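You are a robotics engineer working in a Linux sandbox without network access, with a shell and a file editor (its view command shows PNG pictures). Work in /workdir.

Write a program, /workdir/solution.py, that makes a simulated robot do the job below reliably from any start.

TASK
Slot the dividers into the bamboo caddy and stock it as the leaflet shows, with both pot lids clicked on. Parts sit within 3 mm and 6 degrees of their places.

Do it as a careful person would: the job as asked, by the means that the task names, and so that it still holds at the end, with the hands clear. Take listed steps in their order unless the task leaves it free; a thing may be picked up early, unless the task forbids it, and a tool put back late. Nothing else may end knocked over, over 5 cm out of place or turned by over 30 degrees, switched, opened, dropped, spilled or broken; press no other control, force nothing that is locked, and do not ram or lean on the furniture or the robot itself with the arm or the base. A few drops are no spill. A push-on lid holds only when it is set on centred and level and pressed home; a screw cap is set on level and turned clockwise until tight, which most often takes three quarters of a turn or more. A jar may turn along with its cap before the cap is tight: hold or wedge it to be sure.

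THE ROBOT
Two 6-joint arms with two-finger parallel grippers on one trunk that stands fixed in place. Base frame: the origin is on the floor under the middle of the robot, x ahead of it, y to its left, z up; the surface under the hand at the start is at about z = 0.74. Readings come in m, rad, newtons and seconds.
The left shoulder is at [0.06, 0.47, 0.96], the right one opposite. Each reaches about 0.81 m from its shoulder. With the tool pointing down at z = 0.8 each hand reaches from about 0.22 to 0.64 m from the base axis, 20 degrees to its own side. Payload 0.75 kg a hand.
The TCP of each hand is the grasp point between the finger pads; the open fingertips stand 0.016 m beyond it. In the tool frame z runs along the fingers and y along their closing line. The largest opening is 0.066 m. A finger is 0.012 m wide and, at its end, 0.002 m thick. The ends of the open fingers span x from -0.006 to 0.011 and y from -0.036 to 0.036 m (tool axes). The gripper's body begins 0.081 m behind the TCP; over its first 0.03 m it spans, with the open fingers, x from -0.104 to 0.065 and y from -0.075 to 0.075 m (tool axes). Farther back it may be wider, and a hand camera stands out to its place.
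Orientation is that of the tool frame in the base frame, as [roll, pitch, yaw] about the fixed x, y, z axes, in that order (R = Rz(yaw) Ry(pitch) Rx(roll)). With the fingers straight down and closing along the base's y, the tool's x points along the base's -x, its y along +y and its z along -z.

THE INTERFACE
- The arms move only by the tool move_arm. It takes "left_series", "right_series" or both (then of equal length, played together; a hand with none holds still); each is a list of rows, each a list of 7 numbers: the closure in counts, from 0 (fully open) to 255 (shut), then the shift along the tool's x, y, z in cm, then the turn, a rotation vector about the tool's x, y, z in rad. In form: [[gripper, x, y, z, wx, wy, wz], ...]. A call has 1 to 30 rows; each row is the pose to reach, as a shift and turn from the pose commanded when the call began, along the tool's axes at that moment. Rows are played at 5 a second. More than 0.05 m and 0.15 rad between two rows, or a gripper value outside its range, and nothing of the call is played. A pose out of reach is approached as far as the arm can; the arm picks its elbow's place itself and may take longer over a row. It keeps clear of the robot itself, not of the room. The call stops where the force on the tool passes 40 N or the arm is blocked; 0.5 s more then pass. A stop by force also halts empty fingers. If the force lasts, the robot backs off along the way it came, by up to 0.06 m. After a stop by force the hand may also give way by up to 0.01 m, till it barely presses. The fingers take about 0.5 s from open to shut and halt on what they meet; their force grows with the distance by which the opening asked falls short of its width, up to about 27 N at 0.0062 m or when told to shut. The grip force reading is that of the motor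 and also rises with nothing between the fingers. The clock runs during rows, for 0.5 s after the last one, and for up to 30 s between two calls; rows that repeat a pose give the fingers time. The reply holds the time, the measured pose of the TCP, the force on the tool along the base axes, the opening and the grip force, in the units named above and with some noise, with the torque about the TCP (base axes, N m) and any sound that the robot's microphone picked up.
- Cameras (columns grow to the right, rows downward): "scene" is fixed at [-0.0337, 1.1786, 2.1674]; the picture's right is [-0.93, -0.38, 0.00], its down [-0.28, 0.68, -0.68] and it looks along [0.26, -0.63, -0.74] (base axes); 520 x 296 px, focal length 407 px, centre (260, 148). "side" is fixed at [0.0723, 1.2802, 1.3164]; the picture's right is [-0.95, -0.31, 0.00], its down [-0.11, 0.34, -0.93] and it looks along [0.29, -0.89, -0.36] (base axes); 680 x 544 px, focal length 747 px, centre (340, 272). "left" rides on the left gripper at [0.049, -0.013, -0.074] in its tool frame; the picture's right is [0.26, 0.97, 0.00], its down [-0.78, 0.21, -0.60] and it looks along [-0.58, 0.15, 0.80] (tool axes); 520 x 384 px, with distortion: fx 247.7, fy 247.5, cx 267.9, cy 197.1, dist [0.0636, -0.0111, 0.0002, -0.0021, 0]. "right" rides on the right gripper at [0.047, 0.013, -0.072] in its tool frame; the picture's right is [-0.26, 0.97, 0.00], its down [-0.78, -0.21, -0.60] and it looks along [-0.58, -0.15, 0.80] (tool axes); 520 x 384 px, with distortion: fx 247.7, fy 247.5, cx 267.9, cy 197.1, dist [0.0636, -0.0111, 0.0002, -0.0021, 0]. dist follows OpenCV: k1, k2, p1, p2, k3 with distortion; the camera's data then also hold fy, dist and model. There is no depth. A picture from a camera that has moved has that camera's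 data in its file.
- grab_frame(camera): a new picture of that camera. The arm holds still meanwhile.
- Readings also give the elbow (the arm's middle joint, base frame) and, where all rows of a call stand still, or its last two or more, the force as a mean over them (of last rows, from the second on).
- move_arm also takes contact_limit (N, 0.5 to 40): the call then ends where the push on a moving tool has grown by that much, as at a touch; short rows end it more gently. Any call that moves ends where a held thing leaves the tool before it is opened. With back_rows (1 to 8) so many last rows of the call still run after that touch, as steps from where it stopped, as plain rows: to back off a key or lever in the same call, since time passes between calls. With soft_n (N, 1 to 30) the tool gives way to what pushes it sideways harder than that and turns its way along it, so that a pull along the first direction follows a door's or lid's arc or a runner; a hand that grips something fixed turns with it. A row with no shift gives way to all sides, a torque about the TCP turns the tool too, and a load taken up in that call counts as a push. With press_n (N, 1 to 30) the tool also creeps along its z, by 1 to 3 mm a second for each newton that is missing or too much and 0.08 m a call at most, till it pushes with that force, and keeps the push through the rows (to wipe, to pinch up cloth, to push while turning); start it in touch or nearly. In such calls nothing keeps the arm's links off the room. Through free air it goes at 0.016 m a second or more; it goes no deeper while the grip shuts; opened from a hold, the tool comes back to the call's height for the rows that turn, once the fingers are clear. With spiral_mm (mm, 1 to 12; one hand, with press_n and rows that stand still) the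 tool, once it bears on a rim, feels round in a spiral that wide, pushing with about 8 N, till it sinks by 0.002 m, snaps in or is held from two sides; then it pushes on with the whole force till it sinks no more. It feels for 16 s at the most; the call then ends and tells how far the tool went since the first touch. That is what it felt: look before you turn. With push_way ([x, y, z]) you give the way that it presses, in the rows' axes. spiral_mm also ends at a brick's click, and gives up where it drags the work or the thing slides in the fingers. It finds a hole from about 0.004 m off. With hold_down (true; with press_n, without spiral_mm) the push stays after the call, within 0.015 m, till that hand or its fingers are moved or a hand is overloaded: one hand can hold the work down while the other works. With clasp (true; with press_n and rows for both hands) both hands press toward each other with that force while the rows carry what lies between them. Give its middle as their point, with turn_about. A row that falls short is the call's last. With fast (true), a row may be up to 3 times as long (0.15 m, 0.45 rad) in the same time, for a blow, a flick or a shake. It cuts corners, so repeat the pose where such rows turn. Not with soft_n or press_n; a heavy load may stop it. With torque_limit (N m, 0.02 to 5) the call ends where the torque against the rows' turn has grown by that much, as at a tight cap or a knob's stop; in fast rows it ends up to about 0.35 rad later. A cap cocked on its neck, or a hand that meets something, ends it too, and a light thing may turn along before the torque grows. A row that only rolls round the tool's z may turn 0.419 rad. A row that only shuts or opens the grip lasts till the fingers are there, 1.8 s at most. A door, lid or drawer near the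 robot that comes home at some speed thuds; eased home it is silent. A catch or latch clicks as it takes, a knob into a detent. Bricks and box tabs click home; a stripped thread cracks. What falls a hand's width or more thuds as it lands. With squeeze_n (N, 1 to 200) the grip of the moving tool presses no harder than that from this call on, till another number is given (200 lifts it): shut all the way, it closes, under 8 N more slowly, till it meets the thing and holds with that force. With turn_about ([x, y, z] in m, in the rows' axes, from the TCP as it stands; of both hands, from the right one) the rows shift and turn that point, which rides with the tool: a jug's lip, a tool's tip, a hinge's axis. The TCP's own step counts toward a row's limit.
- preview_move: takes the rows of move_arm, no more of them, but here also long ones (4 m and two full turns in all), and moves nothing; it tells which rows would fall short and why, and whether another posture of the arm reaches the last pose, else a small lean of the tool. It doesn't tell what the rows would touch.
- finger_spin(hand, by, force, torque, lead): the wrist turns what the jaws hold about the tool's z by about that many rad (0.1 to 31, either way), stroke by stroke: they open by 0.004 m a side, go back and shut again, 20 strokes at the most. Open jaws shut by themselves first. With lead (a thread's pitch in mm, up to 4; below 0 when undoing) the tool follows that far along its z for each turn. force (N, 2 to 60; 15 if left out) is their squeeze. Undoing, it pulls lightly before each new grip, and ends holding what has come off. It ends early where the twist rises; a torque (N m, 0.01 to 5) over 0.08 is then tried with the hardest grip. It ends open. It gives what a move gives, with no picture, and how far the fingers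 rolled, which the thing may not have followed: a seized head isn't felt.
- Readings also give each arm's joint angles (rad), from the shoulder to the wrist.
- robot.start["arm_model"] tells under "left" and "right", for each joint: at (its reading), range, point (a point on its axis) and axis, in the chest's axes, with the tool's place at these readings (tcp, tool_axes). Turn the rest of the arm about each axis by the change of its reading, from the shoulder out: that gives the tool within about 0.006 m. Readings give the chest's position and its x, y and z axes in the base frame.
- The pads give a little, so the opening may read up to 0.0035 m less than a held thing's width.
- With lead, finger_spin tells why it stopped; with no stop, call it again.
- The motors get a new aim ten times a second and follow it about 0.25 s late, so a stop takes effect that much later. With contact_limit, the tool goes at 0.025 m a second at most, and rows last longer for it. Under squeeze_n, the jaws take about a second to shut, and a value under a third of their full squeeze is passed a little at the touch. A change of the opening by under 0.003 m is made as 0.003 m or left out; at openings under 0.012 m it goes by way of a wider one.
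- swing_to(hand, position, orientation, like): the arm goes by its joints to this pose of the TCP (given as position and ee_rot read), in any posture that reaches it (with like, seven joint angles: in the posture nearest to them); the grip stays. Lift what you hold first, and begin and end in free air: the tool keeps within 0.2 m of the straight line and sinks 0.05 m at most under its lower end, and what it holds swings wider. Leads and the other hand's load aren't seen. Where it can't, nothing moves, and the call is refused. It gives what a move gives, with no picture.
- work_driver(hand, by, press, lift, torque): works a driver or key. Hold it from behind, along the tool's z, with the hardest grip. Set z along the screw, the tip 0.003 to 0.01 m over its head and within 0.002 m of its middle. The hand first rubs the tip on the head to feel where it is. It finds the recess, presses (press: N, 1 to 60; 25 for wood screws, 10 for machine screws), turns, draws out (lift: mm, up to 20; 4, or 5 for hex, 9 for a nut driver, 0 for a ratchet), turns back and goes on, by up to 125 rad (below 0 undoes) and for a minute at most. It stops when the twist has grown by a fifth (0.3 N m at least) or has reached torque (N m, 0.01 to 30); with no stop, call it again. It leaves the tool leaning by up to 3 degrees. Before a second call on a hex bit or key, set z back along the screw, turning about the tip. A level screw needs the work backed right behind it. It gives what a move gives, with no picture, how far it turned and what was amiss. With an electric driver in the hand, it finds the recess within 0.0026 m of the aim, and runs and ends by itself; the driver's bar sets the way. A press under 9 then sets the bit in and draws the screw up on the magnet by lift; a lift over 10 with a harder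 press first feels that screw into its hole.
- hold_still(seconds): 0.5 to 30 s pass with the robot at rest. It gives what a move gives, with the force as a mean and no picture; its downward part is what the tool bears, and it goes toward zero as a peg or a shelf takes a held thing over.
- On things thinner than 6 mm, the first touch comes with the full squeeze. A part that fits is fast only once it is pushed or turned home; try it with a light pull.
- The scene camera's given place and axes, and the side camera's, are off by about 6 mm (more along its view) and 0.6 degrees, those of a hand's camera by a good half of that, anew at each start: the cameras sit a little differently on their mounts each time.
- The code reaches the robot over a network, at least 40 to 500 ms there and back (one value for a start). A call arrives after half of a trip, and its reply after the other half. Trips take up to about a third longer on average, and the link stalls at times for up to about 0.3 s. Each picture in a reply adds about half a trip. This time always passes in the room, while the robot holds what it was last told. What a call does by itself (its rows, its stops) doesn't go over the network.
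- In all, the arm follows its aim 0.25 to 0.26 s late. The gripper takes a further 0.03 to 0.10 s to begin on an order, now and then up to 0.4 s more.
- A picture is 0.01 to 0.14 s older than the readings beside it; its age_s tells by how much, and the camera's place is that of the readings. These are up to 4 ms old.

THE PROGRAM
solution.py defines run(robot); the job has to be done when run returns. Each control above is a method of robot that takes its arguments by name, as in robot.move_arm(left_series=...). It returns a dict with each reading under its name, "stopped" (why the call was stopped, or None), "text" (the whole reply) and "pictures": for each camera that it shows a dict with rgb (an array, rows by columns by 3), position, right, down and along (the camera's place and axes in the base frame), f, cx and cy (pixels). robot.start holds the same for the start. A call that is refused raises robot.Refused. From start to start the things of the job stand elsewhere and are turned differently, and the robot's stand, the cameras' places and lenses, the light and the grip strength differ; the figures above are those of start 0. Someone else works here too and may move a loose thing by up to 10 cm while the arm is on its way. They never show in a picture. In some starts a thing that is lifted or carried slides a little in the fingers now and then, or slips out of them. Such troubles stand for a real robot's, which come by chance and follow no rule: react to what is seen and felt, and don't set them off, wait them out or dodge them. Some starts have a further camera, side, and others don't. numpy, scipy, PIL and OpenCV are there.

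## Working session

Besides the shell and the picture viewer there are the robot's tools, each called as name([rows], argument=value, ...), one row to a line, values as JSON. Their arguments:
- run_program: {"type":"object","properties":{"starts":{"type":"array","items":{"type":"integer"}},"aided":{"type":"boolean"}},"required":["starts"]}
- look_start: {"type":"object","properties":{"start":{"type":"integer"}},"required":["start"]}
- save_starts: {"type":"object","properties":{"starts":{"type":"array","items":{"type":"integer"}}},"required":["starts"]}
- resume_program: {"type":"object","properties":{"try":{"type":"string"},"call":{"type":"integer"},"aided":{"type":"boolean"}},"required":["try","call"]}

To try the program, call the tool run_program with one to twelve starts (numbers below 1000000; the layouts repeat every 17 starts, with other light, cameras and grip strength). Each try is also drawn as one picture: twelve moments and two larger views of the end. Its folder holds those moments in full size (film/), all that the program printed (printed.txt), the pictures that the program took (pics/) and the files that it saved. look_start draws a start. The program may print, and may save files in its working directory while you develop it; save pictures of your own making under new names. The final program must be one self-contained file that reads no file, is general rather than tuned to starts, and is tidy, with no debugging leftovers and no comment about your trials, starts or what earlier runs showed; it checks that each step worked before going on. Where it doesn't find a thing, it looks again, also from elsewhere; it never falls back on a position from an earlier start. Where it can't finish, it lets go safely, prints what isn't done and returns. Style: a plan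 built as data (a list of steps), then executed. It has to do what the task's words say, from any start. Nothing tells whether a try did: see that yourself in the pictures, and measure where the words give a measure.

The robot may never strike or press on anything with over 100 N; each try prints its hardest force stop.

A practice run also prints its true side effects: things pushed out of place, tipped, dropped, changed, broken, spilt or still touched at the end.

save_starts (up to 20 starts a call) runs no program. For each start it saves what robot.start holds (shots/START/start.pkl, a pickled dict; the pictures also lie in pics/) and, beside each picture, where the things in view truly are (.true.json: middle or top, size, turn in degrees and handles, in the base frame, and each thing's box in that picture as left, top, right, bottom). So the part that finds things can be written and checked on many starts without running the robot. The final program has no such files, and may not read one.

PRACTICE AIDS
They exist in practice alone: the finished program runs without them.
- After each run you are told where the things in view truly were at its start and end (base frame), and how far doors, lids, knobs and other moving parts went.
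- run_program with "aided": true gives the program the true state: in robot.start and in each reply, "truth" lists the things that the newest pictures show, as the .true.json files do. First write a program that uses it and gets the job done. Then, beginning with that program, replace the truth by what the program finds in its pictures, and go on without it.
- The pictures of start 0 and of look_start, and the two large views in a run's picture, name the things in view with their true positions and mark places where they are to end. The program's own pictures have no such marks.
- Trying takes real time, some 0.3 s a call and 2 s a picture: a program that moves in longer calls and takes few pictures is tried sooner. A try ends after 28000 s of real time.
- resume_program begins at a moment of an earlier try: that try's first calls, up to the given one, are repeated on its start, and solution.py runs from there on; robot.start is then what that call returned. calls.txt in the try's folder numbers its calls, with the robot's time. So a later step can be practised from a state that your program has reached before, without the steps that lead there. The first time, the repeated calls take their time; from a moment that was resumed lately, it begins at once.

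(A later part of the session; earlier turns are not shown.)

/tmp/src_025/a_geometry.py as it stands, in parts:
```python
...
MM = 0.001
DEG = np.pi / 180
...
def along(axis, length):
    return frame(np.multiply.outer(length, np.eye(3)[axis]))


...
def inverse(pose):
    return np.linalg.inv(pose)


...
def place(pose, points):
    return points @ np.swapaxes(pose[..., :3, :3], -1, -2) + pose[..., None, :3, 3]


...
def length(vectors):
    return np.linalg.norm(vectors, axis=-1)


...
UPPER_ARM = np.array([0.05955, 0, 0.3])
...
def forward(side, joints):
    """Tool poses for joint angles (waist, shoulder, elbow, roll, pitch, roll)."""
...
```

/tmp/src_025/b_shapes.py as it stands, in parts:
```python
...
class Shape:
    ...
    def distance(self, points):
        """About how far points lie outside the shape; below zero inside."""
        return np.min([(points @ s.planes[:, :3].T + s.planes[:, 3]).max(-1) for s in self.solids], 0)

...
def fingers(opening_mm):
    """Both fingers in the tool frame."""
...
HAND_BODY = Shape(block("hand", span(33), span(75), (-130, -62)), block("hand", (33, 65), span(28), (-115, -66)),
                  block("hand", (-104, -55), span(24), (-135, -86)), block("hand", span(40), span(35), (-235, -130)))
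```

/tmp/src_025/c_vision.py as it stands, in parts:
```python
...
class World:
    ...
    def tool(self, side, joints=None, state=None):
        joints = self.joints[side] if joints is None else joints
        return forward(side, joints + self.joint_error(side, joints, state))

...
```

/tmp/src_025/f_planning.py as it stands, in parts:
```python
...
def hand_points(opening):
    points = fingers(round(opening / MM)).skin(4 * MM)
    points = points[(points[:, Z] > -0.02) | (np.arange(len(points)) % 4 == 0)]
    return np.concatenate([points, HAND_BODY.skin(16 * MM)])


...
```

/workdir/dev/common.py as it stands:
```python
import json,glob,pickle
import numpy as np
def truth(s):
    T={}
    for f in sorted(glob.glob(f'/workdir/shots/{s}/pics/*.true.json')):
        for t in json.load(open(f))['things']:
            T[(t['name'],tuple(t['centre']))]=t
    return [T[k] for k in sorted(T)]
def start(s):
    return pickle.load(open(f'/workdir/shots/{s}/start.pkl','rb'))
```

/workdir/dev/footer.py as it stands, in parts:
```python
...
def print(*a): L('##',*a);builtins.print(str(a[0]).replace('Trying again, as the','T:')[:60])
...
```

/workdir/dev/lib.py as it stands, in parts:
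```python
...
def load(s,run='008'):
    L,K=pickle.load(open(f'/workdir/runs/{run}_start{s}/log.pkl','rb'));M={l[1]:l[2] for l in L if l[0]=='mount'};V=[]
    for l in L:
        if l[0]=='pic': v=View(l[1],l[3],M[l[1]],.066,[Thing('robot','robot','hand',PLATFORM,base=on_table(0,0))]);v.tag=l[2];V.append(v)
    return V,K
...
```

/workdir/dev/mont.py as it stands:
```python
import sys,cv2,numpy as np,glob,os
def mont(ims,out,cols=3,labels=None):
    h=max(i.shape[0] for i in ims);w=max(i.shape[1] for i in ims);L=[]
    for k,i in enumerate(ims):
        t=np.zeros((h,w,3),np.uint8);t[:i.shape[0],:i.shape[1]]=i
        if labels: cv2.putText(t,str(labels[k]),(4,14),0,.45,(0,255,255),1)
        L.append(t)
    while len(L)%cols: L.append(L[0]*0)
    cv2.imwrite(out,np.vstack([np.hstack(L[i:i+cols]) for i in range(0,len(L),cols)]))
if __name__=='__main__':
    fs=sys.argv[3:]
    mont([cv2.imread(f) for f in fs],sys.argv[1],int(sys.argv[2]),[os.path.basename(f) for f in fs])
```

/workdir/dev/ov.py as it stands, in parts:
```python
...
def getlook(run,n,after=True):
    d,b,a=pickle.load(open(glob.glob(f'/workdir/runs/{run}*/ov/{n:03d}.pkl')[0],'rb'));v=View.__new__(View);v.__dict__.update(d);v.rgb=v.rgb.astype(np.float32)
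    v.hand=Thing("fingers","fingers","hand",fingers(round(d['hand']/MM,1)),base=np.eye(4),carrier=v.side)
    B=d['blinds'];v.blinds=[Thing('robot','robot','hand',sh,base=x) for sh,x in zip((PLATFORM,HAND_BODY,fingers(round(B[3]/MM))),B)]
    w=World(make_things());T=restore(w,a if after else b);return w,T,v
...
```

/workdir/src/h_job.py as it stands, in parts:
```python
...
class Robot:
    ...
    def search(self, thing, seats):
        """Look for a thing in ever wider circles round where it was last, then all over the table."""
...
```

```bash
cd /workdir; cut -c1-220 runs/026_start47/log.txt | sed -n '/^PICK short/,$p'; ls runs/026_start47/film; tail -30 runs/026_start47/calls.txt
```

```text
PICK short divider 1 left tilt 30 v [-17.2 0.0 41.4] call 101 t 237.4
  look 12 l shortd1=90 | err [-3.1 0.6 0.0] tilt 0 z [6.0 42.0]
    reach z=73.4 [-1.2 0.4 -0.5 -0.3 0.3 0.6] F [ 1 -1  4]
  look 13 l shortd1=85 | err [-3.1 0.5 0.1] tilt 0 z [6.0 42.0]
    reach z=63.4 [0.1 -0.2 0.3 -0.6 -0.1 0.2] F [-3  3  4]
    trim 1
    reach z=52.4 [-0.1 0.7 -0.3 0.2 0.0 0.0] F [-14   6   4]
    reach z=47.4 [0.2 0.3 -0.5 0.2 0.1 0.1] F [-10   4   5]
    fingers -> 3.7 33.1
PLACE short divider 1 long rest [0.0 0.0 6.0] call 114
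    reach z=67.7 [1.8 -1.2 2.5 0.4 0.1 -0.1] F [ 2 -1 -8]
  look 14 l  | rel [2.2 1.2 28.4 -0.1 -0.4 -0.1] hand [-0.0 0.0 -0.0 0.0] | err [-2.8 0.3 2.6] tilt 1 z [32.0 68.0]
  look 15 r shortd1=99 | rel [1.1 1.2 27.3 -0.4 -0.2 0.1] hand [-0.5 -0.1 -0.8 0.1] | err [-2.5 -0.0 1.5] tilt 1 z [32.0 68.0]
    reach z=23.2 [2.4 0.9 -4.1 0.2 -0.6 0.0] F [-4 10  4]
    trim 4
  look 16 r shortd1=91 | rel [-2.6 0.6 11.7 0.6 1.9 -0.2] hand [-1.5 0.1 -2.5 1.5] | err [-2.9 -1.4 -1.0] tilt 1 z [18.0 55.0]
    trim 1
  look 17 r shortd1=81 | rel [-2.8 0.1 12.9 0.5 3.2 0.3] hand [-2.4 0.0 -3.7 4.4] | err [-2.4 -1.0 -1.8] tilt 1 z [20.0 58.0]
    trim 1
  look 18 r shortd1=76 | rel [-3.0 0.3 11.8 0.5 2.5 -0.3] hand [-3.2 0.2 -5.8 6.3] | err [-2.5 -1.7 -4.0] tilt 4 z [19.0 61.0]
    dip 8.0 went 2.9 [-8 22  6]
    reach z=7.3 [-3.8 -0.5 9.0 0.5 0.9 0.3] F [-11  31   5]
  look 19 r shortd1=85 | rel [-2.7 -0.0 9.7 0.8 0.7 0.2] hand [-3.4 0.4 -6.1 6.1] | err [-3.4 -2.1 -4.0] tilt 5 z [16.0 60.0]
    reach z=28.3 [3.8 -0.6 -5.5 0.8 -0.7 0.2] F [-1  4 -7]
  look 20 l  | rel [3.6 -0.5 16.4 0.7 -0.6 0.1] hand [-3.3 0.4 -5.8 6.1] | err [-2.6 -1.3 -4.3] tilt 6 z [21.0 68.0]
  look 21 r shortd1=91 | rel [6.4 -0.6 20.5 0.6 -6.0 0.1] hand [-0.5 0.3 -1.8 0.7] | err [-2.7 -0.1 -0.3] tilt 6 z [21.0 68.0]
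    reach z=23.3 [0.1 -0.2 0.3 0.4 -0.2 -0.1] F [ 10 -29  -6]
    trim 3
  look 22 r shortd1=77 | rel [-2.8 -0.5 11.5 0.4 3.9 0.1] hand [-2.4 0.3 -3.3 4.3] | err [-2.4 -1.1 -1.2] tilt 1 z [19.0 56.0]
    trim 1
  look 23 r shortd1=69 | rel [-2.5 -0.4 11.7 0.5 3.5 0.1] hand [-3.5 0.3 -5.5 7.2] | err [-2.4 -2.0 -3.0] tilt 3 z [19.0 60.0]
    trim 1
  look 24 r shortd1=74 | rel [0.4 -0.3 16.0 0.4 -3.4 0.1] hand [-2.0 0.3 -2.8 3.3] | err [-2.7 -1.3 -0.7] tilt 6 z [18.0 64.0]
    dip 12.9 went 2.7 [-2  9  7]
    reach z=7.3 [-0.2 0.3 4.6 0.4 -0.0 0.1] F [  8 -24  -4]
  look 25 r shortd1=96 | rel [0.9 0.4 5.5 0.4 1.3 -0.0] hand [-3.1 0.3 -3.0 4.6] | err [-3.2 -1.8 -0.2] tilt 1 z [12.0 48.0]
    reach z=28.4 [-0.1 -0.6 -0.0 0.2 0.0 -0.2] F [-11  31   1]
  look 26 l  | rel [0.2 -0.7 21.9 0.1 0.1 -0.2] hand [-3.1 0.3 -2.9 4.6] | err [-2.8 -1.9 -0.8] tilt 2 z [28.0 66.0]
  look 27 r shortd1=95 | rel [1.4 -0.9 23.2 -0.3 -1.6 -0.0] hand [-2.0 0.1 -1.5 2.9] | err [-2.7 -1.2 0.6] tilt 2 z [28.0 66.0]
    reach z=23.4 [0.7 -0.1 0.7 -0.0 -0.2 -0.2] F [  9 -27  -6]
    trim 5
  look 28 r shortd1=93 | rel [-0.8 0.6 10.9 0.4 1.0 -0.0] hand [-2.1 0.3 -2.7 3.6] | err [-2.6 -1.1 -0.7] tilt 1 z [17.0 54.0]
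    dip 5.8 went 1.9 [-9 28  5]
    reach z=7.4 [-3.2 0.3 8.0 0.1 0.8 -0.1] F [-10  30   7]
  look 29 r shortd1=94 | rel [-1.5 0.9 10.1 0.1 0.4 -0.3] hand [-2.3 0.3 -1.7 3.2] | err [-3.5 -1.5 0.5] tilt 1 z [16.0 52.0]
    reach z=28.4 [0.7 -1.4 2.0 -0.3 0.1 0.3] F [ 10 -30  -5]
  look 30 l  | rel [0.3 -0.5 26.0 -0.2 0.5 0.5] hand [-2.3 0.3 -1.6 3.2] | err [-2.4 -0.8 0.4] tilt 1 z [32.0 68.0]
  look 31 r shortd1=99 | rel [1.2 -0.7 26.2 -0.4 -0.5 0.5] hand [-1.3 0.1 -1.4 2.2] | err [-2.5 -0.1 0.6] tilt 1 z [32.0 68.0]
    reach z=23.4 [-1.0 0.9 3.8 -0.2 -0.1 0.2] F [-9 28  3]
    trim 5
  look 32 r shortd1=75 | rel [-4.7 -0.5 12.1 0.2 4.4 -0.1] hand [-2.9 0.1 -3.5 6.1] | err [-3.2 -1.3 -1.6] tilt 1 z [19.0 57.0]
    trim 2
  look 33 r shortd1=80 | rel [-1.0 -1.2 16.7 -0.1 -3.6 -0.1] hand [-1.4 0.0 -1.1 2.1] | err [-3.0 -0.9 1.0] tilt 3 z [19.0 61.0]
   text: stopped in row 5 (left hand): the force on the tool passed its limit at 40 N (the readings are from after the stop); the commanded pose is now the measured one
## Trying again, as the left arm was stopped: stopped in row 5 (left hand): the force on the tool passed its limit at 40 N (the readings are from after the stop); the commanded pose is now the measured one.
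    reach z=111.3 [-10.5 0.8 -14.9 -0.0 -1.5 0.1] F [ 1  2 -8]
## Stopping, as the left arm refused: it found no way there; nothing moved.
PLACE short divider 1 short rest [0.0 -40.0 6.0] call 178
   text: stopped in row 6 (left hand): the force on the tool passed its limit at 40 N (the readings are from after the stop) (hand on the other arm); the commanded pose is now the measured one
## The left hand stays where it is, as the left arm was stopped: stopped in row 6 (left hand): the force on the tool passed its limit at 40 N (the readings are from after the stop) (hand on the other arm); the commanded 
   text: heard: thud
## Not done: short divider on the caddy, short divider on the caddy, short divider on the caddy, shampoo on the caddy, conditioner on the caddy, shower gel on the caddy, lotion on the caddy, shower cap box on the caddy, 
00_0s.png
01_23s.png
02_42s.png
03_66s.png
04_89s.png
05_112s.png
06_171s.png
07_208s.png
08_245s.png
09_290s.png
10_347s.png
11_396s.png
152 341.7 s grab_frame
153 342.4 s grab_frame
154 344.9 s move_arm
155 346.8 s move_arm
156 348.4 s move_arm
157 350.0 s move_arm
158 351.6 s move_arm
159 353.4 s move_arm
160 353.8 s grab_frame
161 356.2 s move_arm
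162 358.1 s move_arm
163 358.4 s grab_frame
164 360.8 s move_arm
165 361.1 s grab_frame
166 361.8 s grab_frame
167 364.3 s move_arm
168 366.5 s move_arm
169 368.7 s move_arm
170 370.3 s move_arm
171 371.9 s move_arm
172 373.4 s move_arm
173 373.7 s grab_frame
174 378.6 s move_arm
175 380.2 s move_arm
176 380.5 s grab_frame
177 382.7 s move_arm
178 386.5 s move_arm
179 388.8 s move_arm
180 391.1 s move_arm
181 395.8 s move_arm
```

View /workdir/runs/026_start47/film.png

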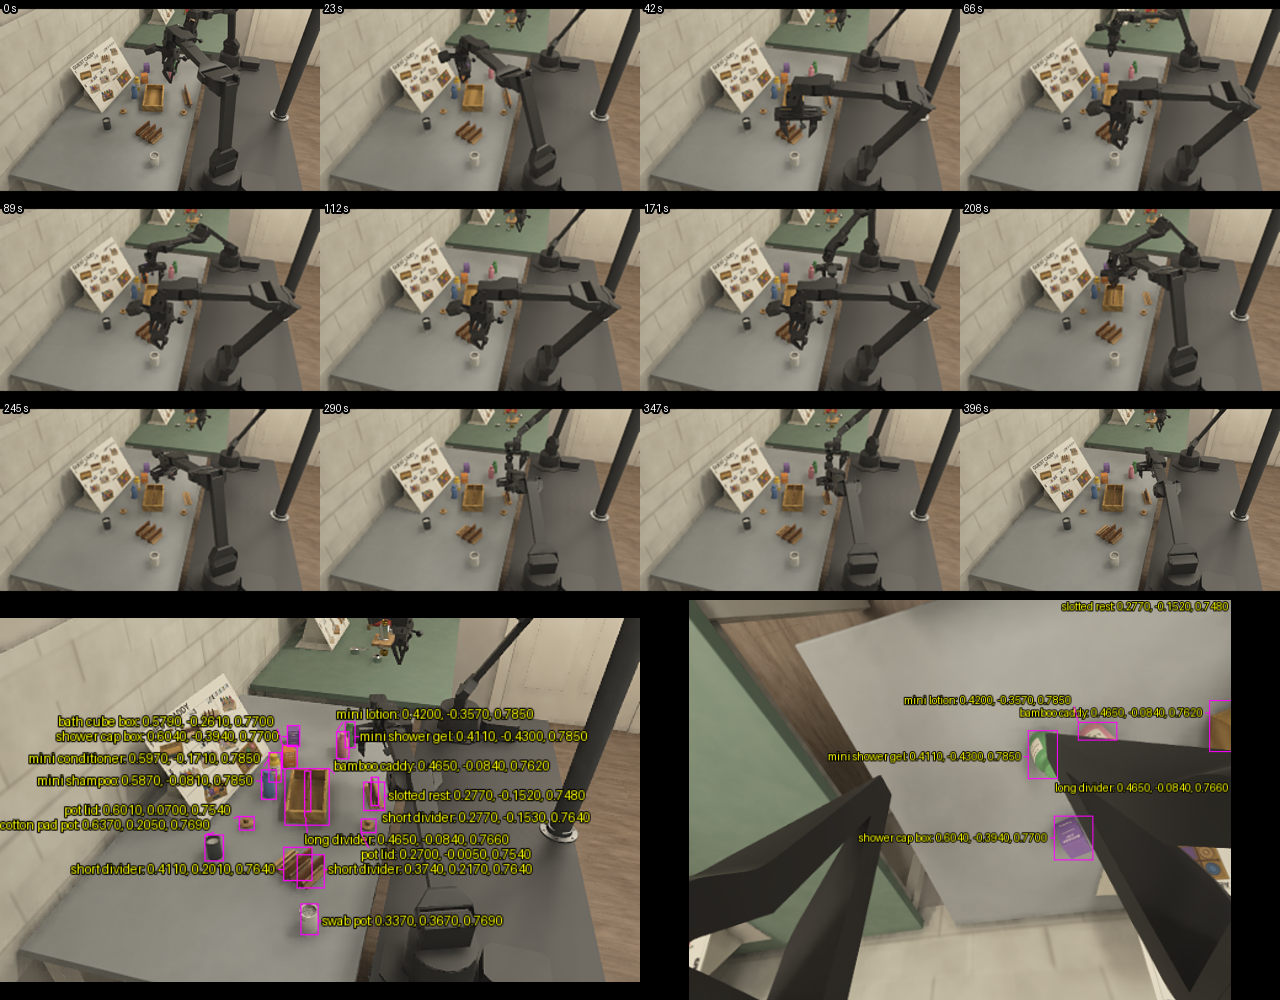

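```bash
cd /workdir/dev; cat > s1.py <<'EOF'
from ov import *
M=[m for m in pickle.load(open('/workdir/runs/026_start47/moves.pkl','rb')) if len(m)==5]
last={}
for i,m in enumerate(M):
    last[m[0]]=m[1]
    if i>len(M)-50 and (i%4==0 or i>len(M)-9):
        T={s:forward(s,q) for s,q in last.items()}
        gap=min(sh.distance(place(inverse(T['left'])@T['right'],hand_points(.066))).min() for sh in(HAND_BODY,fingers(4)))
        print(i,m[0][0],(m[1]/DEG).round(1),'aim',(m[2]/DEG).round(1)[2],(T[m[0]][:3,3]/MM).round(),np.round(m[3]),'gap %d'%(gap/MM))
print('straight at',np.degrees(np.arctan2(UPPER_ARM[0],UPPER_ARM[2])))
EOF
python s1.py; cat > s2.py <<'EOF'
from lib import *
R=[]
for f in sorted(glob.glob('/workdir/runs/02[246]_*/moves.pkl')):
    M=[m for m in pickle.load(open(f,'rb')) if len(m)==5]
    r=np.array([(m[1][2]/DEG,m[1][4]/DEG,length(np.array(m[3])[:2])) for m in M]);R.append(r)
    print(f[14:26],'min elbow %.1f'%r[:,0].min(),'n<45',(r[:,0]<45).sum(),'n<38',(r[:,0]<38).sum(),'maxF %.0f'%r[:,2].max())
R=np.concatenate(R)
for a in range(15,90,5):
    s=R[(R[:,0]>=a)&(R[:,0]<a+5)]
    if len(s): print(a,len(s),np.percentile(s[:,2],[50,90,100]).round())
EOF
python s2.py
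```

```text
60 l [  27.    36.6   89.7   35.6   56.9 -108.4] aim 89.6 [439. 167. 813.] [0. 0. 4.] gap 561
64 l [  26.8   40.    89.2   36.6   55.3 -110.3] aim 88.5 [440. 168. 788.] [-10.   4.   5.] gap 575
68 r [ 32.3 -13.9 140.1  41.1  41.7 -54.5] aim 140.1 [ 258. -242.  920.] [0. 1. 7.] gap 26
72 l [71.1 57.4 50.7  0.5 41.3 -1.1] aim 50.6 [ 276. -166.  806.] [ 2. -6. -9.] gap 30
76 l [71.1 60.9 42.2  0.6 49.7 -1.6] aim 41.6 [ 277. -169.  808.] [-10.  30.   2.] gap 26
80 l [71.1 58.  48.4  0.2 43.6 -1.3] aim 48.8 [ 278. -168.  811.] [ 10. -29.  -6.] gap 29
84 l [71.1 61.  42.   0.1 49.7 -1. ] aim 41.2 [ 278. -169.  808.] [-9. 32.  2.] gap 26
88 l [71.1 61.7 38.9 -0.1 53.  -1.2] aim 38.2 [ 279. -170.  816.] [-11.  31.   1.] gap 24
92 l [71.2 60.6 43.1  0.5 47.6 -1.1] aim 42.8 [ 277. -172.  810.] [-3.  8.  4.] gap 27
96 l [71.2 62.1 41.1 -0.1 48.6 -1. ] aim 40.6 [ 279. -173.  804.] [-10.  30.   7.] gap 24
100 l [70.9 61.5 41.9  0.  47.7 -1.2] aim 41.9 [ 283. -173.  806.] [  5. -12.  -6.] gap 25
101 l [70.9 61.5 42.  -0.  47.6 -1.1] aim 41.9 [ 282. -173.  806.] [ 3. -7. -7.] gap 25
102 l [70.9 61.4 41.8  0.2 47.6 -1.2] aim 41.9 [ 282. -174.  808.] [  9. -25.  -6.] gap 26
103 l [70.9 61.5 41.8  0.6 47.5 -1.6] aim 41.9 [ 281. -175.  807.] [ 2. -5.  4.] gap 26
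104 l [70.9 66.7 30.   0.2 58.2 -1.1] aim 29.7 [ 283. -174.  808.] [-12.  34.   2.] gap 18
105 l [70.9 66.8 29.8  0.3 58.2 -1.4] aim 29.7 [ 282. -175.  809.] [-4. 11.  3.] gap 18
106 l [70.8 62.4 26.6  0.7 63.6 -1.5] aim 27.0 [ 283. -178.  874.] [ 1.  2. -8.] gap 0
107 l [70.9 62.5 22.4  0.5 68.2 -1.1] aim 22.1 [ 282. -176.  894.] [ 2. -3.  0.] gap -11
108 r [ -9.7 -28.3 118.9   1.5  88.3 -10.1] aim 118.5 [ 272. -501. 1050.] [ 2.  1. -9.] gap 195
straight at 11.227270543039657
022_start2/m min elbow 31.2 n<45 12 n<38 7 maxF 29
022_start5/m min elbow 31.3 n<45 15 n<38 6 maxF 31
022_start9/m min elbow 30.1 n<45 4 n<38 4 maxF 33
024_start11/ min elbow 34.3 n<45 15 n<38 4 maxF 34
024_start14/ min elbow 37.9 n<45 7 n<38 1 maxF 33
024_start16/ min elbow 28.3 n<45 13 n<38 9 maxF 33
024_start38/ min elbow 29.1 n<45 35 n<38 2 maxF 37
024_start40/ min elbow 35.2 n<45 9 n<38 2 maxF 34
024_start41/ min elbow 33.6 n<45 9 n<38 1 maxF 36
024_start42/ min elbow 33.5 n<45 3 n<38 2 maxF 30
024_start43/ min elbow 26.8 n<45 4 n<38 4 maxF 36
026_start47/ min elbow 22.4 n<45 31 n<38 10 maxF 36
026_start54/ min elbow 32.4 n<45 9 n<38 6 maxF 33
20 1 [4. 4. 4.]
25 6 [23. 36. 36.]
30 24 [30. 35. 36.]
35 41 [29. 33. 35.]
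40 94 [20. 31. 36.]
45 252 [15. 29. 37.]
50 372 [13. 27. 33.]
55 388 [ 9. 25. 30.]
60 758 [ 9. 23. 30.]
65 554 [ 6. 21. 28.]
70 277 [ 7. 20. 27.]
75 315 [ 8. 19. 24.]
80 440 [ 6. 17. 22.]
85 244 [ 6. 16. 20.]
```

View /workdir/runs/026_start47/film/10_347s.png

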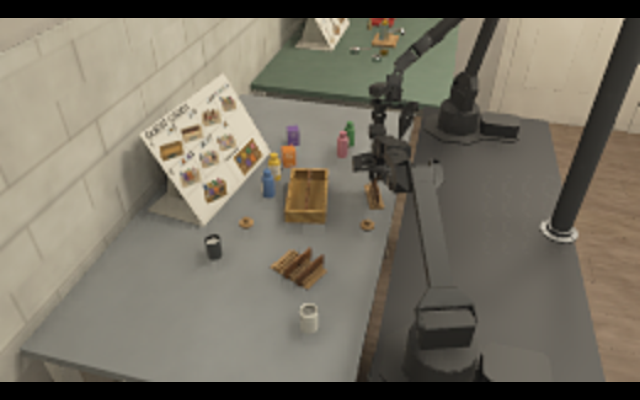

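```bash
cd /workdir/dev; K=1.2 python ov.py 026_start47 15 18 21; cat p5.py
```

```text
from p2 import *
for s in map(int,sys.argv[1:]):
    w,T=layout(s);o=[];t0=time.process_time()
    for st,t,tg in steps(w,T):
        if os.environ.get('KIND',t.kind)!=t.kind: continue
        try:
            way=plan_transfer(w,t,tg);o.append('%s %s%.1f%s'%(t.name[:3],way.side[0],way.cost,'*(%d,%d)'%tuple(100*w.place_on(*way.stopover)[:2,3]) if way.stopover else ''))
        except Trouble: o.append(t.name[:3]+' INF')
    for n in('swab pot','pad pot'):
        T[n].kind,T[n].shape='closed pot',closed_pot(T[n].colour)
    w.things[:]=[t for t in w.things if t.kind!='lid'];o.append('| re:')
    for t in w.riders(T['caddy']):
        if t.kind!='divider': o.append('%.1f'%transfer(t,picks(w,t,w.pose(t)),puts(w,t,w.pose(t))).cost)
    print(s,' '.join(o),'cpu',round(time.process_time()-t0),flush=True)
```

View /workdir/pics/a.png

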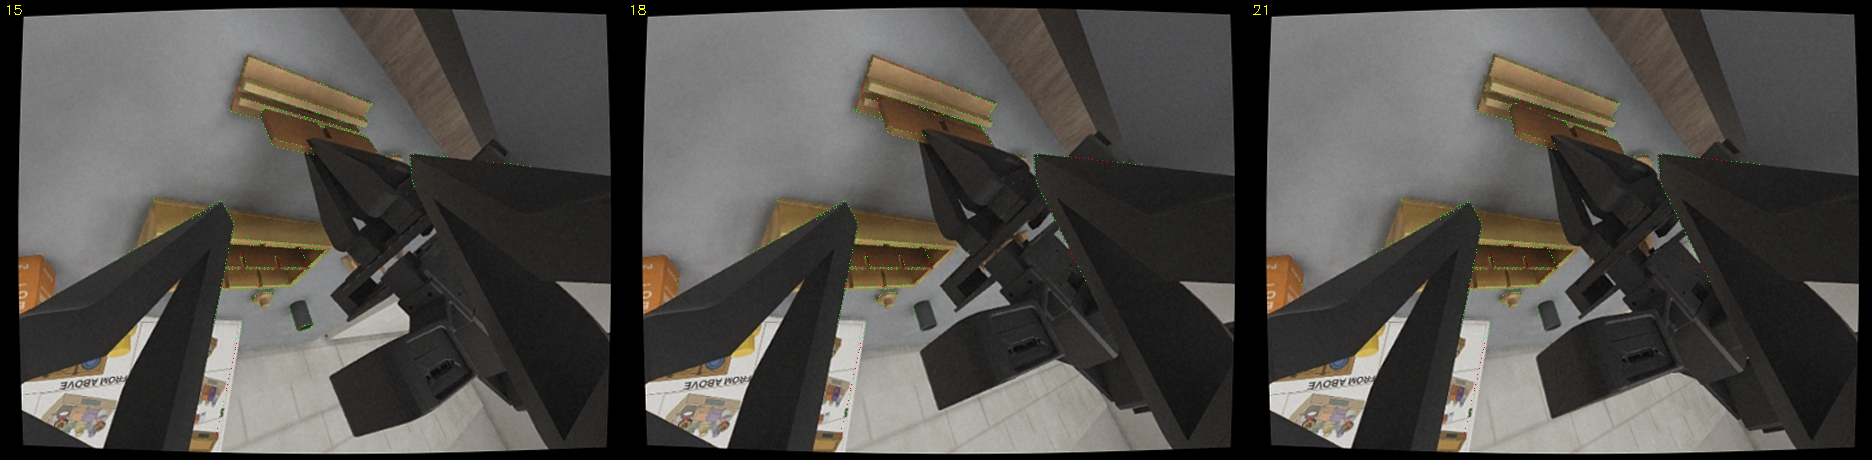

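```bash
cd /workdir/dev; cat > s3.py <<'EOF'
from lib import *
P=hand_points(.066)
for f in sorted(glob.glob('/workdir/runs/02[246]_*/moves.pkl')):
    M=[m for m in pickle.load(open(f,'rb')) if len(m)==5];last={};G=[]
    for m in M:
        last[m[0]]=m[1]
        if len(last)==2:
            T={s:forward(s,q) for s,q in last.items()}
            if length((T['left']-T['right'])[:3,3])<.4:
                G.append([min(sh.distance(place(inverse(T['left'])@along(Z,dz)@T['right'],P)).min() for sh in(HAND_BODY,fingers(20))) for dz in(0,-.05,.05)])
    G=np.array(G)/MM;print(f[14:26],len(G),'min',G[:,0].min().round(),'n<15',(G[:,0]<15).sum(),'n<25',(G[:,0]<25).sum(),'| +-5cm min',G.min().round(),'n<5',(G.min(1)<5).sum())
EOF
python s3.py; cat p2.py; cd ..; cut -c1-170 runs/026_start54/log.txt | sed -n '/^PLACE long/,/^PICK short/p' | head -90
```

```text
from lib import *
import common
def layout(s):
    K=common.truth(s);w=World(make_things());T={t.name:t for t in w.things};used=[]
    for sd in SIDES: w.joints[sd]=backward(sd,frame((0.27,0.5*SIDES[sd],1.05))@tool_turn(0,0));w.openings[sd]=.066
    for t in w.things:
        if t.kind in('divider','leaflet'): continue
        n={'long rest':'long divider','short rest':'short divider'}.get(t.name,tname(t));c=[k for k in K if k['name']==n and id(k) not in used]
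        if not c: print('missing',s,n);continue
        if t.kind=='rest': p=np.mean([k['centre'] for k in c],0)
        else: p=c[0]['centre'];used.append(id(c[0]))
        w.put(t,on_table(p[0],p[1],c[0]['yaw']*DEG),ON_TABLE*0)
    w.mark_table();return w,T
def steps(w,T):
    done=[]
    for st in dict.fromkeys(PLAN):
        tg=w.place_on(T[st.base],st.seat);t=min([t for t in w.things if t.name.startswith(st.part) and t not in done and w.knows(t)],key=lambda t:length((w.pose(t)-tg)[:3,3]),default=None)
        if t is None: continue
        yield st,t,tg
        done.append(t);w.put(t,tg,ON_TABLE*0,T[st.base])
if __name__=='__main__':
  for s in map(int,sys.argv[1:]):
    w,T=layout(s);o=[];t0=time.time()
    for st,t,tg in steps(w,T):
        if os.environ.get('KIND',t.kind)!=t.kind: continue
        H,aw=grasps(t);g=GRIPS[t.kind];R=[]
        for pose,play in((w.pose(t),PICK_PLAY),(tg,RELEASE_PLAY)):
            R.append(min((effort(w,sd,pose@H,g.width*MM+play,t)[0]+aw).min() for sd in SIDES))
        o.append('%s %.1f/%.1f'%(t.name[:3],*R))
    print(s,w.pose(T['caddy'])[:2,3],round(yaw_of(w.pose(T['caddy']))/DEG),' '.join(o))
PLACE long divider caddy [0.0 0.0 8.0] call 72
    reach z=66.3 [-3.4 -0.3 3.2 -0.1 -0.4 0.1] F [ 7  8 -9]
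  look 3 r  | rel [3.0 1.8 55.7 0.2 -0.2 -0.3] hand [-0.0 0.0 0.0 0.0] | err [-5.3 2.8 2.6] tilt 4 z [53.0 104.0]
  look 4 l longd=88 | rel [4.8 1.2 53.3 0.0 -4.1 0.1] hand [1.7 -0.4 -2.4 -3.9] | err [-6.5 2.8 0.2] tilt 4 z [53.0 104.0]
    reach z=51.0 [0.9 0.6 -2.4 -0.1 -0.2 -0.0] F [22 17 -4]
    trim 6
  look 5 l longd=93 | rel [-0.5 0.1 38.9 -0.2 0.4 0.2] hand [1.9 -0.4 -2.4 -3.9] | err [-7.0 3.0 0.9] tilt 1 z [46.0 83.0]
    dip 7.5 went 4.0 [-11  -6   4]
    reach z=35.0 [-0.9 2.0 3.4 -0.3 0.0 0.0] F [-9 -8  4]
  look 6 l longd=92 | rel [-1.3 0.5 31.2 -0.5 1.6 -0.2] hand [1.0 -0.6 -1.6 -2.4] | err [-7.1 3.6 0.2] tilt 2 z [35.0 78.0]
    reach z=56.0 [0.3 0.1 -0.5 -0.2 -0.1 0.0] F [ 0  0 -9]
  look 7 r  | rel [0.4 0.2 47.5 -0.1 -0.2 -0.2] hand [1.0 -0.6 -1.6 -2.4] | err [-6.7 3.4 0.5] tilt 1 z [55.0 91.0]
  look 8 l longd=90 | rel [0.3 0.1 47.3 -0.2 0.0 -0.1] hand [0.8 -0.7 -1.7 -2.2] | err [-6.9 3.7 0.3] tilt 1 z [55.0 91.0]
    reach z=51.0 [-0.4 -1.7 -2.0 -0.6 -0.1 0.3] F [-18 -15   1]
    trim 3
  look 9 l longd=93 | rel [-1.6 2.0 42.6 0.8 0.5 0.0] hand [1.0 -0.7 -1.6 -2.2] | err [-7.2 3.2 0.6] tilt 1 z [49.0 87.0]
    dip 11.5 went 7.8 [-3 -1  4]
    reach z=35.0 [-2.4 0.5 6.8 -0.0 0.3 0.3] F [-4 -3  8]
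  look 10 l longd=92 | rel [-2.3 0.5 34.3 0.0 0.8 0.3] hand [1.0 -0.6 -1.1 -1.7] | err [-7.2 3.0 0.3] tilt 1 z [41.0 79.0]
    reach z=56.0 [4.5 -1.8 -5.4 -0.4 -0.3 -0.3] F [ 5  3 -8]
  look 11 r  | rel [4.5 -1.5 42.4 -0.5 -0.3 -0.4] hand [1.0 -0.6 -1.1 -1.7] | err [-7.2 2.8 0.4] tilt 1 z [49.0 86.0]
  look 12 l longd=94 | rel [3.8 -1.4 42.5 -0.4 0.3 -0.3] hand [0.3 -0.5 -1.1 -1.1] | err [-7.1 3.4 0.5] tilt 1 z [49.0 86.0]
    reach z=51.0 [2.0 0.1 -2.0 -0.2 0.2 0.1] F [-8 -7  3]
    trim 1
  look 13 l longd=94 | rel [-0.4 2.5 39.8 0.2 0.5 0.1] hand [0.6 -0.5 -1.0 -1.2] | err [-6.9 4.0 0.8] tilt 0 z [46.0 84.0]
    dip 8.6 went 3.3 [-19 -15   2]
    reach z=35.0 [-2.9 2.4 8.3 0.2 0.6 -0.0] F [-8 -7  7]
  look 14 l longd=94 | rel [-3.0 2.4 35.6 0.3 0.9 -0.0] hand [0.4 -0.4 -0.7 -0.8] | err [-7.6 3.5 0.7] tilt 1 z [42.0 80.0]
    reach z=56.0 [-0.8 1.8 -0.8 0.1 0.4 -0.1] F [14 11 -8]
  look 15 r  | rel [-0.4 1.9 47.1 0.0 0.3 -0.2] hand [0.4 -0.4 -0.8 -0.9] | err [-7.5 3.3 1.1] tilt 0 z [54.0 91.0]
  look 16 l longd=92 | rel [-0.7 1.9 46.8 0.1 0.4 -0.2] hand [0.2 -0.4 -1.0 -0.8] | err [-7.5 3.5 0.9] tilt 0 z [54.0 91.0]
    reach z=51.0 [0.7 -1.6 -2.5 -0.7 -0.2 0.2] F [-4 -3  4]
    trim 6
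  look 17 l longd=93 | rel [-1.7 0.7 41.7 0.6 0.5 0.1] hand [0.4 -0.4 -1.0 -0.9] | err [-6.7 3.7 0.7] tilt 0 z [49.0 86.0]
    dip 10.6 went 6.3 [-20 -15   2]
    reach z=35.1 [-2.0 0.8 7.0 0.5 0.3 0.3] F [-10  -9   8]
  look 18 l longd=93 | rel [-2.0 0.6 34.4 0.5 0.6 0.3] hand [0.3 -0.5 -0.6 -0.6] | err [-7.5 4.1 0.5] tilt 0 z [41.0 78.0]
    reach z=56.1 [0.3 -1.8 1.7 0.4 0.4 0.3] F [ 4  2 -8]
  look 19 r  | rel [0.3 -1.6 49.6 0.4 0.4 0.1] hand [0.3 -0.5 -0.6 -0.6] | err [-7.0 3.1 0.6] tilt 0 z [56.0 93.0]
  look 20 l longd=95 | rel [0.1 -1.6 49.2 0.3 0.5 0.2] hand [-0.0 -0.5 -1.0 -0.6] | err [-7.1 3.4 0.2] tilt 0 z [56.0 93.0]
    reach z=51.1 [0.2 -1.2 3.4 0.4 0.4 0.2] F [-13 -10   3]
    trim 6
  look 21 l longd=94 | rel [0.3 -0.0 42.1 0.4 0.2 0.1] hand [0.2 -0.5 -1.0 -0.7] | err [-7.5 4.1 1.2] tilt 0 z [49.0 85.0]
    dip 10.4 went 7.2 [-1 -1  5]
    reach z=35.1 [-2.2 1.2 5.1 0.2 0.3 -0.0] F [-21 -17   2]
  look 22 l longd=94 | rel [-0.9 0.5 32.2 0.1 0.2 0.0] hand [0.3 -0.6 -0.9 -0.8] | err [-6.9 4.3 1.2] tilt 0 z [39.0 76.0]
    reach z=56.1 [-0.2 0.8 0.3 0.3 0.1 0.1] F [24 19 -4]
  look 23 r  | rel [0.5 0.5 48.6 0.3 0.1 -0.1] hand [0.3 -0.5 -0.9 -0.8] | err [-6.8 3.2 0.6] tilt 0 z [55.0 92.0]
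  look 24 l longd=92 | rel [0.4 0.5 48.4 0.2 0.0 -0.0] hand [0.1 -0.6 -1.1 -0.8] | err [-6.9 3.4 0.4] tilt 0 z [55.0 92.0]
    reach z=51.1 [-0.5 0.1 1.4 0.3 0.4 -0.1] F [3 1 5]
    trim 1
  look 25 l longd=93 | rel [-2.4 2.5 40.5 0.4 0.4 0.2] hand [0.4 -0.6 -0.7 -0.9] | err [-7.4 3.8 0.6] tilt 0 z [48.0 84.0]
    dip 9.1 went 5.2 [-19 -14   3]
    reach z=35.1 [-2.0 1.1 6.1 -0.1 0.1 0.1] F [-5 -4  5]
  look 26 l longd=94 | rel [-3.1 1.2 34.0 0.0 2.2 -0.0] hand [-0.8 -0.4 0.1 1.2] | err [-7.5 4.2 1.1] tilt 2 z [38.0 80.0]
    reach z=56.1 [-0.1 -0.5 0.4 -0.2 0.3 -0.1] F [ 0  0 -9]
  look 27 r  | rel [0.1 -0.5 48.5 -0.2 0.2 -0.2] hand [-0.8 -0.4 0.1 1.2] | err [-7.6 3.9 0.6] tilt 0 z [55.0 92.0]
  look 28 l longd=94 | rel [-0.1 -0.5 48.1 -0.2 0.1 -0.2] hand [-0.9 -0.4 -0.2 1.1] | err [-7.6 4.0 0.2] tilt 0 z [55.0 92.0]
## Trying again, as the long divider doesn't go in.
    reach z=147.0 [2.0 0.3 -0.5 -0.0 0.2 -0.2] F [ 8  5 -7]
PLACE long divider caddy [0.0 0.0 8.0] call 151
    reach z=168.2 [0.7 -0.5 -2.6 -0.3 0.2 -0.2] F [ 1  0 -8]
  look 29 r  | rel [1.2 2.1 58.7 0.2 0.1 -0.1] hand [-0.9 -0.4 -0.2 1.1] | err [-7.4 3.6 0.8] tilt 0 z [66.0 102.0]
  look 30 l longd=91 | rel [1.0 2.1 58.7 0.2 -0.0 -0.0] hand [-1.1 -0.5 -0.2 1.0] | err [-7.4 3.8 0.8] tilt 0 z [66.0 102.0]
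    reach z=51.1 [-0.1 -0.1 -2.6 -0.7 -0.1 -0.0] F [-17 -13   2]
    trim 1
  look 31 l longd=94 | rel [-0.8 0.7 38.5 -0.1 0.4 0.1] hand [-1.1 -0.5 -0.4 1.0] | err [-7.3 3.6 0.6] tilt 1 z [46.0 83.0]
    dip 7.3 went 7.2 [-4 -3  2]
    reach z=35.1 [0.8 -1.2 0.5 -0.7 -0.1 0.2] F [-16 -12   3]
  look 32 l longd=92 | rel [0.6 -0.6 27.7 -0.6 0.0 0.2] hand [-0.9 -0.4 -0.2 1.1] | err [-7.1 4.1 0.8] tilt 1 z [34.0 71.0]
    reach z=26.1 [0.9 -0.6 -1.6 -0.8 -0.1 0.1] F [-19 -15   3]
  look 33 l longd=93 | rel [0.7 -0.3 16.2 -0.7 -0.1 0.1] hand [-1.0 -0.3 -0.3 1.1] | err [-7.0 3.9 0.2] tilt 1 z [23.0 60.0]
    reach z=17.1 [-1.2 0.6 2.8 -0.0 0.3 -0.0] F [3 2 5]
  look 34 l longd=92 | rel [-1.1 0.3 12.0 -0.1 0.2 -0.0] hand [-1.1 -0.4 -0.2 1.0] | err [-7.0 3.7 1.0] tilt 1 z [19.0 56.0]
    reach z=6.6 [1.0 -1.5 2.0 -0.3 -0.2 -0.1] F [-11 -10   7]
  look 35 l longd=94 | rel [0.6 -0.7 0.6 -0.2 0.2 -0.0] hand [-1.1 -0.3 -0.0 1.4] | err [-6.9 3.9 0.7] tilt 0 z [8.0 44.0]
  LETGO drop 0
    reach z=74.9 [0.7 0.1 -0.3 -0.2 0.3 -0.2] F [23 18 -5]
  look 36 r longd=86 | rel [0.4 -0.0 0.0 0.1 -0.0 -0.0] | err [-6.8 4.2 0.1] tilt 0 z [8.0 44.0]
  look 37 l longd=88 | rel [0.5 -0.1 0.0 0.1 0.0 -0.0] | err [-6.8 4.0 0.1] tilt 0 z [8.0 44.0]
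PICK short divider 3 left tilt 0 v [-24.0 0.0 39.0] call 175 t 342.4Traceback (most recent call last):
  File "/workdir/dev/s3.py", line 11, in <module>
    G=np.array(G)/MM;print(f[14:26],len(G),'min',G[:,0].min().round(),'n<15',(G[:,0]<15).sum(),'n<25',(G[:,0]<25).sum(),'| +-5cm min',G.min().round(),'n<5',(G.min(1)<5).sum())
                                                 ~^^^^^
IndexError: too many indices for array: array is 1-dimensional, but 2 were indexed
```

```bash
cd /workdir/dev; sed -i 's/    G=np.array(G)\/MM;print/    if G: G=np.array(G)\/MM;print/' s3.py; python s3.py; cd ..; for r in runs/024_start*; do grep -c "dip" $r/log.txt; done | xargs; grep -h "look" runs/02[24]_start*/log.txt | grep -E "(longd|shortd.)=.*hand" | python -c "
import sys,re,numpy as np
R=[]
for l in sys.stdin:
    v=[np.array(x.split(),float) for x in re.findall(r'\[(.*?)\]',l)]
    if len(v)<4: continue
    if v[3][1]-v[3][0]>52 or 'lid' in l: continue
    R.append((abs(np.hypot(*v[0][3:5])-float(re.search(r'tilt (\d+)',l)[1])),abs(v[2][2])))
R=np.array(R);print(len(R),np.percentile(R,[50,90,97,99,100],axis=0))
"
```

```text
024_start11/ 291 min 1.0 n<15 13 n<25 145 | +-5cm min 1.0 n<5 13
024_start14/ 251 min 18.0 n<15 0 n<25 22 | +-5cm min 5.0 n<5 0
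024_start16/ 231 min 9.0 n<15 24 n<25 129 | +-5cm min 4.0 n<5 2
024_start38/ 335 min 18.0 n<15 0 n<25 12 | +-5cm min 10.0 n<5 0
024_start40/ 236 min 8.0 n<15 35 n<25 78 | +-5cm min -1.0 n<5 8
024_start41/ 250 min 15.0 n<15 0 n<25 42 | +-5cm min 7.0 n<5 0
024_start42/ 213 min 10.0 n<15 7 n<25 123 | +-5cm min 1.0 n<5 8
024_start43/ 283 min 14.0 n<15 5 n<25 40 | +-5cm min 8.0 n<5 0
026_start47/ 57 min -11.0 n<15 2 n<25 10 | +-5cm min -16.0 n<5 2
026_start54/ 314 min -6.0 n<15 69 n<25 191 | +-5cm min -12.0 n<5 53
16 16 16 29 20 16 17 17
258 [[ 0.4         0.5       ]
 [ 0.71834318  1.        ]
 [ 0.85023109  1.229     ]
 [ 1.1044058  10.272     ]
 [ 3.45398321 26.2       ]]
```

```bash
cd /workdir/dev; cat > s3.py <<'EOF'
from ov import *
P=hand_points(.066)
for f in sorted(sum((glob.glob(f'/workdir/runs/{r}*/moves.pkl') for r in sys.argv[1:]),[])):
    run=f.split('/')[3];n=len(glob.glob(f[:-9]+'ov/*'));w,_,v=getlook(run,n)
    M=[m for m in pickle.load(open(f,'rb')) if len(m)==5];last={};G=[]
    for m in M:
        last[m[0]]=m[1]
        if len(last)==2:
            T={s:w.tool(s,q) for s,q in last.items()}
            if length((T['left']-T['right'])[:3,3])<.4:
                G.append([min(sh.distance(place(inverse(T['left'])@along(Z,dz)@T['right'],P)).min() for sh in(HAND_BODY,fingers(20))) for dz in(0,-.05,.05,-.1,.1)])
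    if G: G=np.array(G)/MM;print(run,len(G),'min',G[:,0].min().round(),'n<15',(G[:,0]<15).sum(),'n<25',(G[:,0]<25).sum(),'| +-5cm min',G[:,:3].min().round(),'| +-10cm',G.min().round(),'n<5',(G.min(1)<5).sum())
EOF
python s3.py 024 026
```

```text
024_start11 291 min 7.0 n<15 6 n<25 52 | +-5cm min 2.0 | +-10cm -5.0 n<5 35
024_start14 251 min 18.0 n<15 0 n<25 34 | +-5cm min 7.0 | +-10cm -6.0 n<5 16
024_start16 231 min 13.0 n<15 13 n<25 66 | +-5cm min 6.0 | +-10cm -8.0 n<5 17
024_start38 335 min 19.0 n<15 0 n<25 31 | +-5cm min 7.0 | +-10cm -4.0 n<5 60
024_start40 236 min 19.0 n<15 0 n<25 58 | +-5cm min 5.0 | +-10cm -14.0 n<5 29
024_start41 250 min 21.0 n<15 0 n<25 19 | +-5cm min 8.0 | +-10cm -11.0 n<5 44
024_start42 213 min 14.0 n<15 2 n<25 18 | +-5cm min 10.0 | +-10cm -14.0 n<5 22
024_start43 284 min 21.0 n<15 0 n<25 8 | +-5cm min 8.0 | +-10cm -3.0 n<5 8
026_start47 57 min -11.0 n<15 2 n<25 12 | +-5cm min -14.0 | +-10cm -19.0 n<5 40
026_start54 314 min 2.0 n<15 18 n<25 48 | +-5cm min -3.0 | +-10cm -15.0 n<5 57
```

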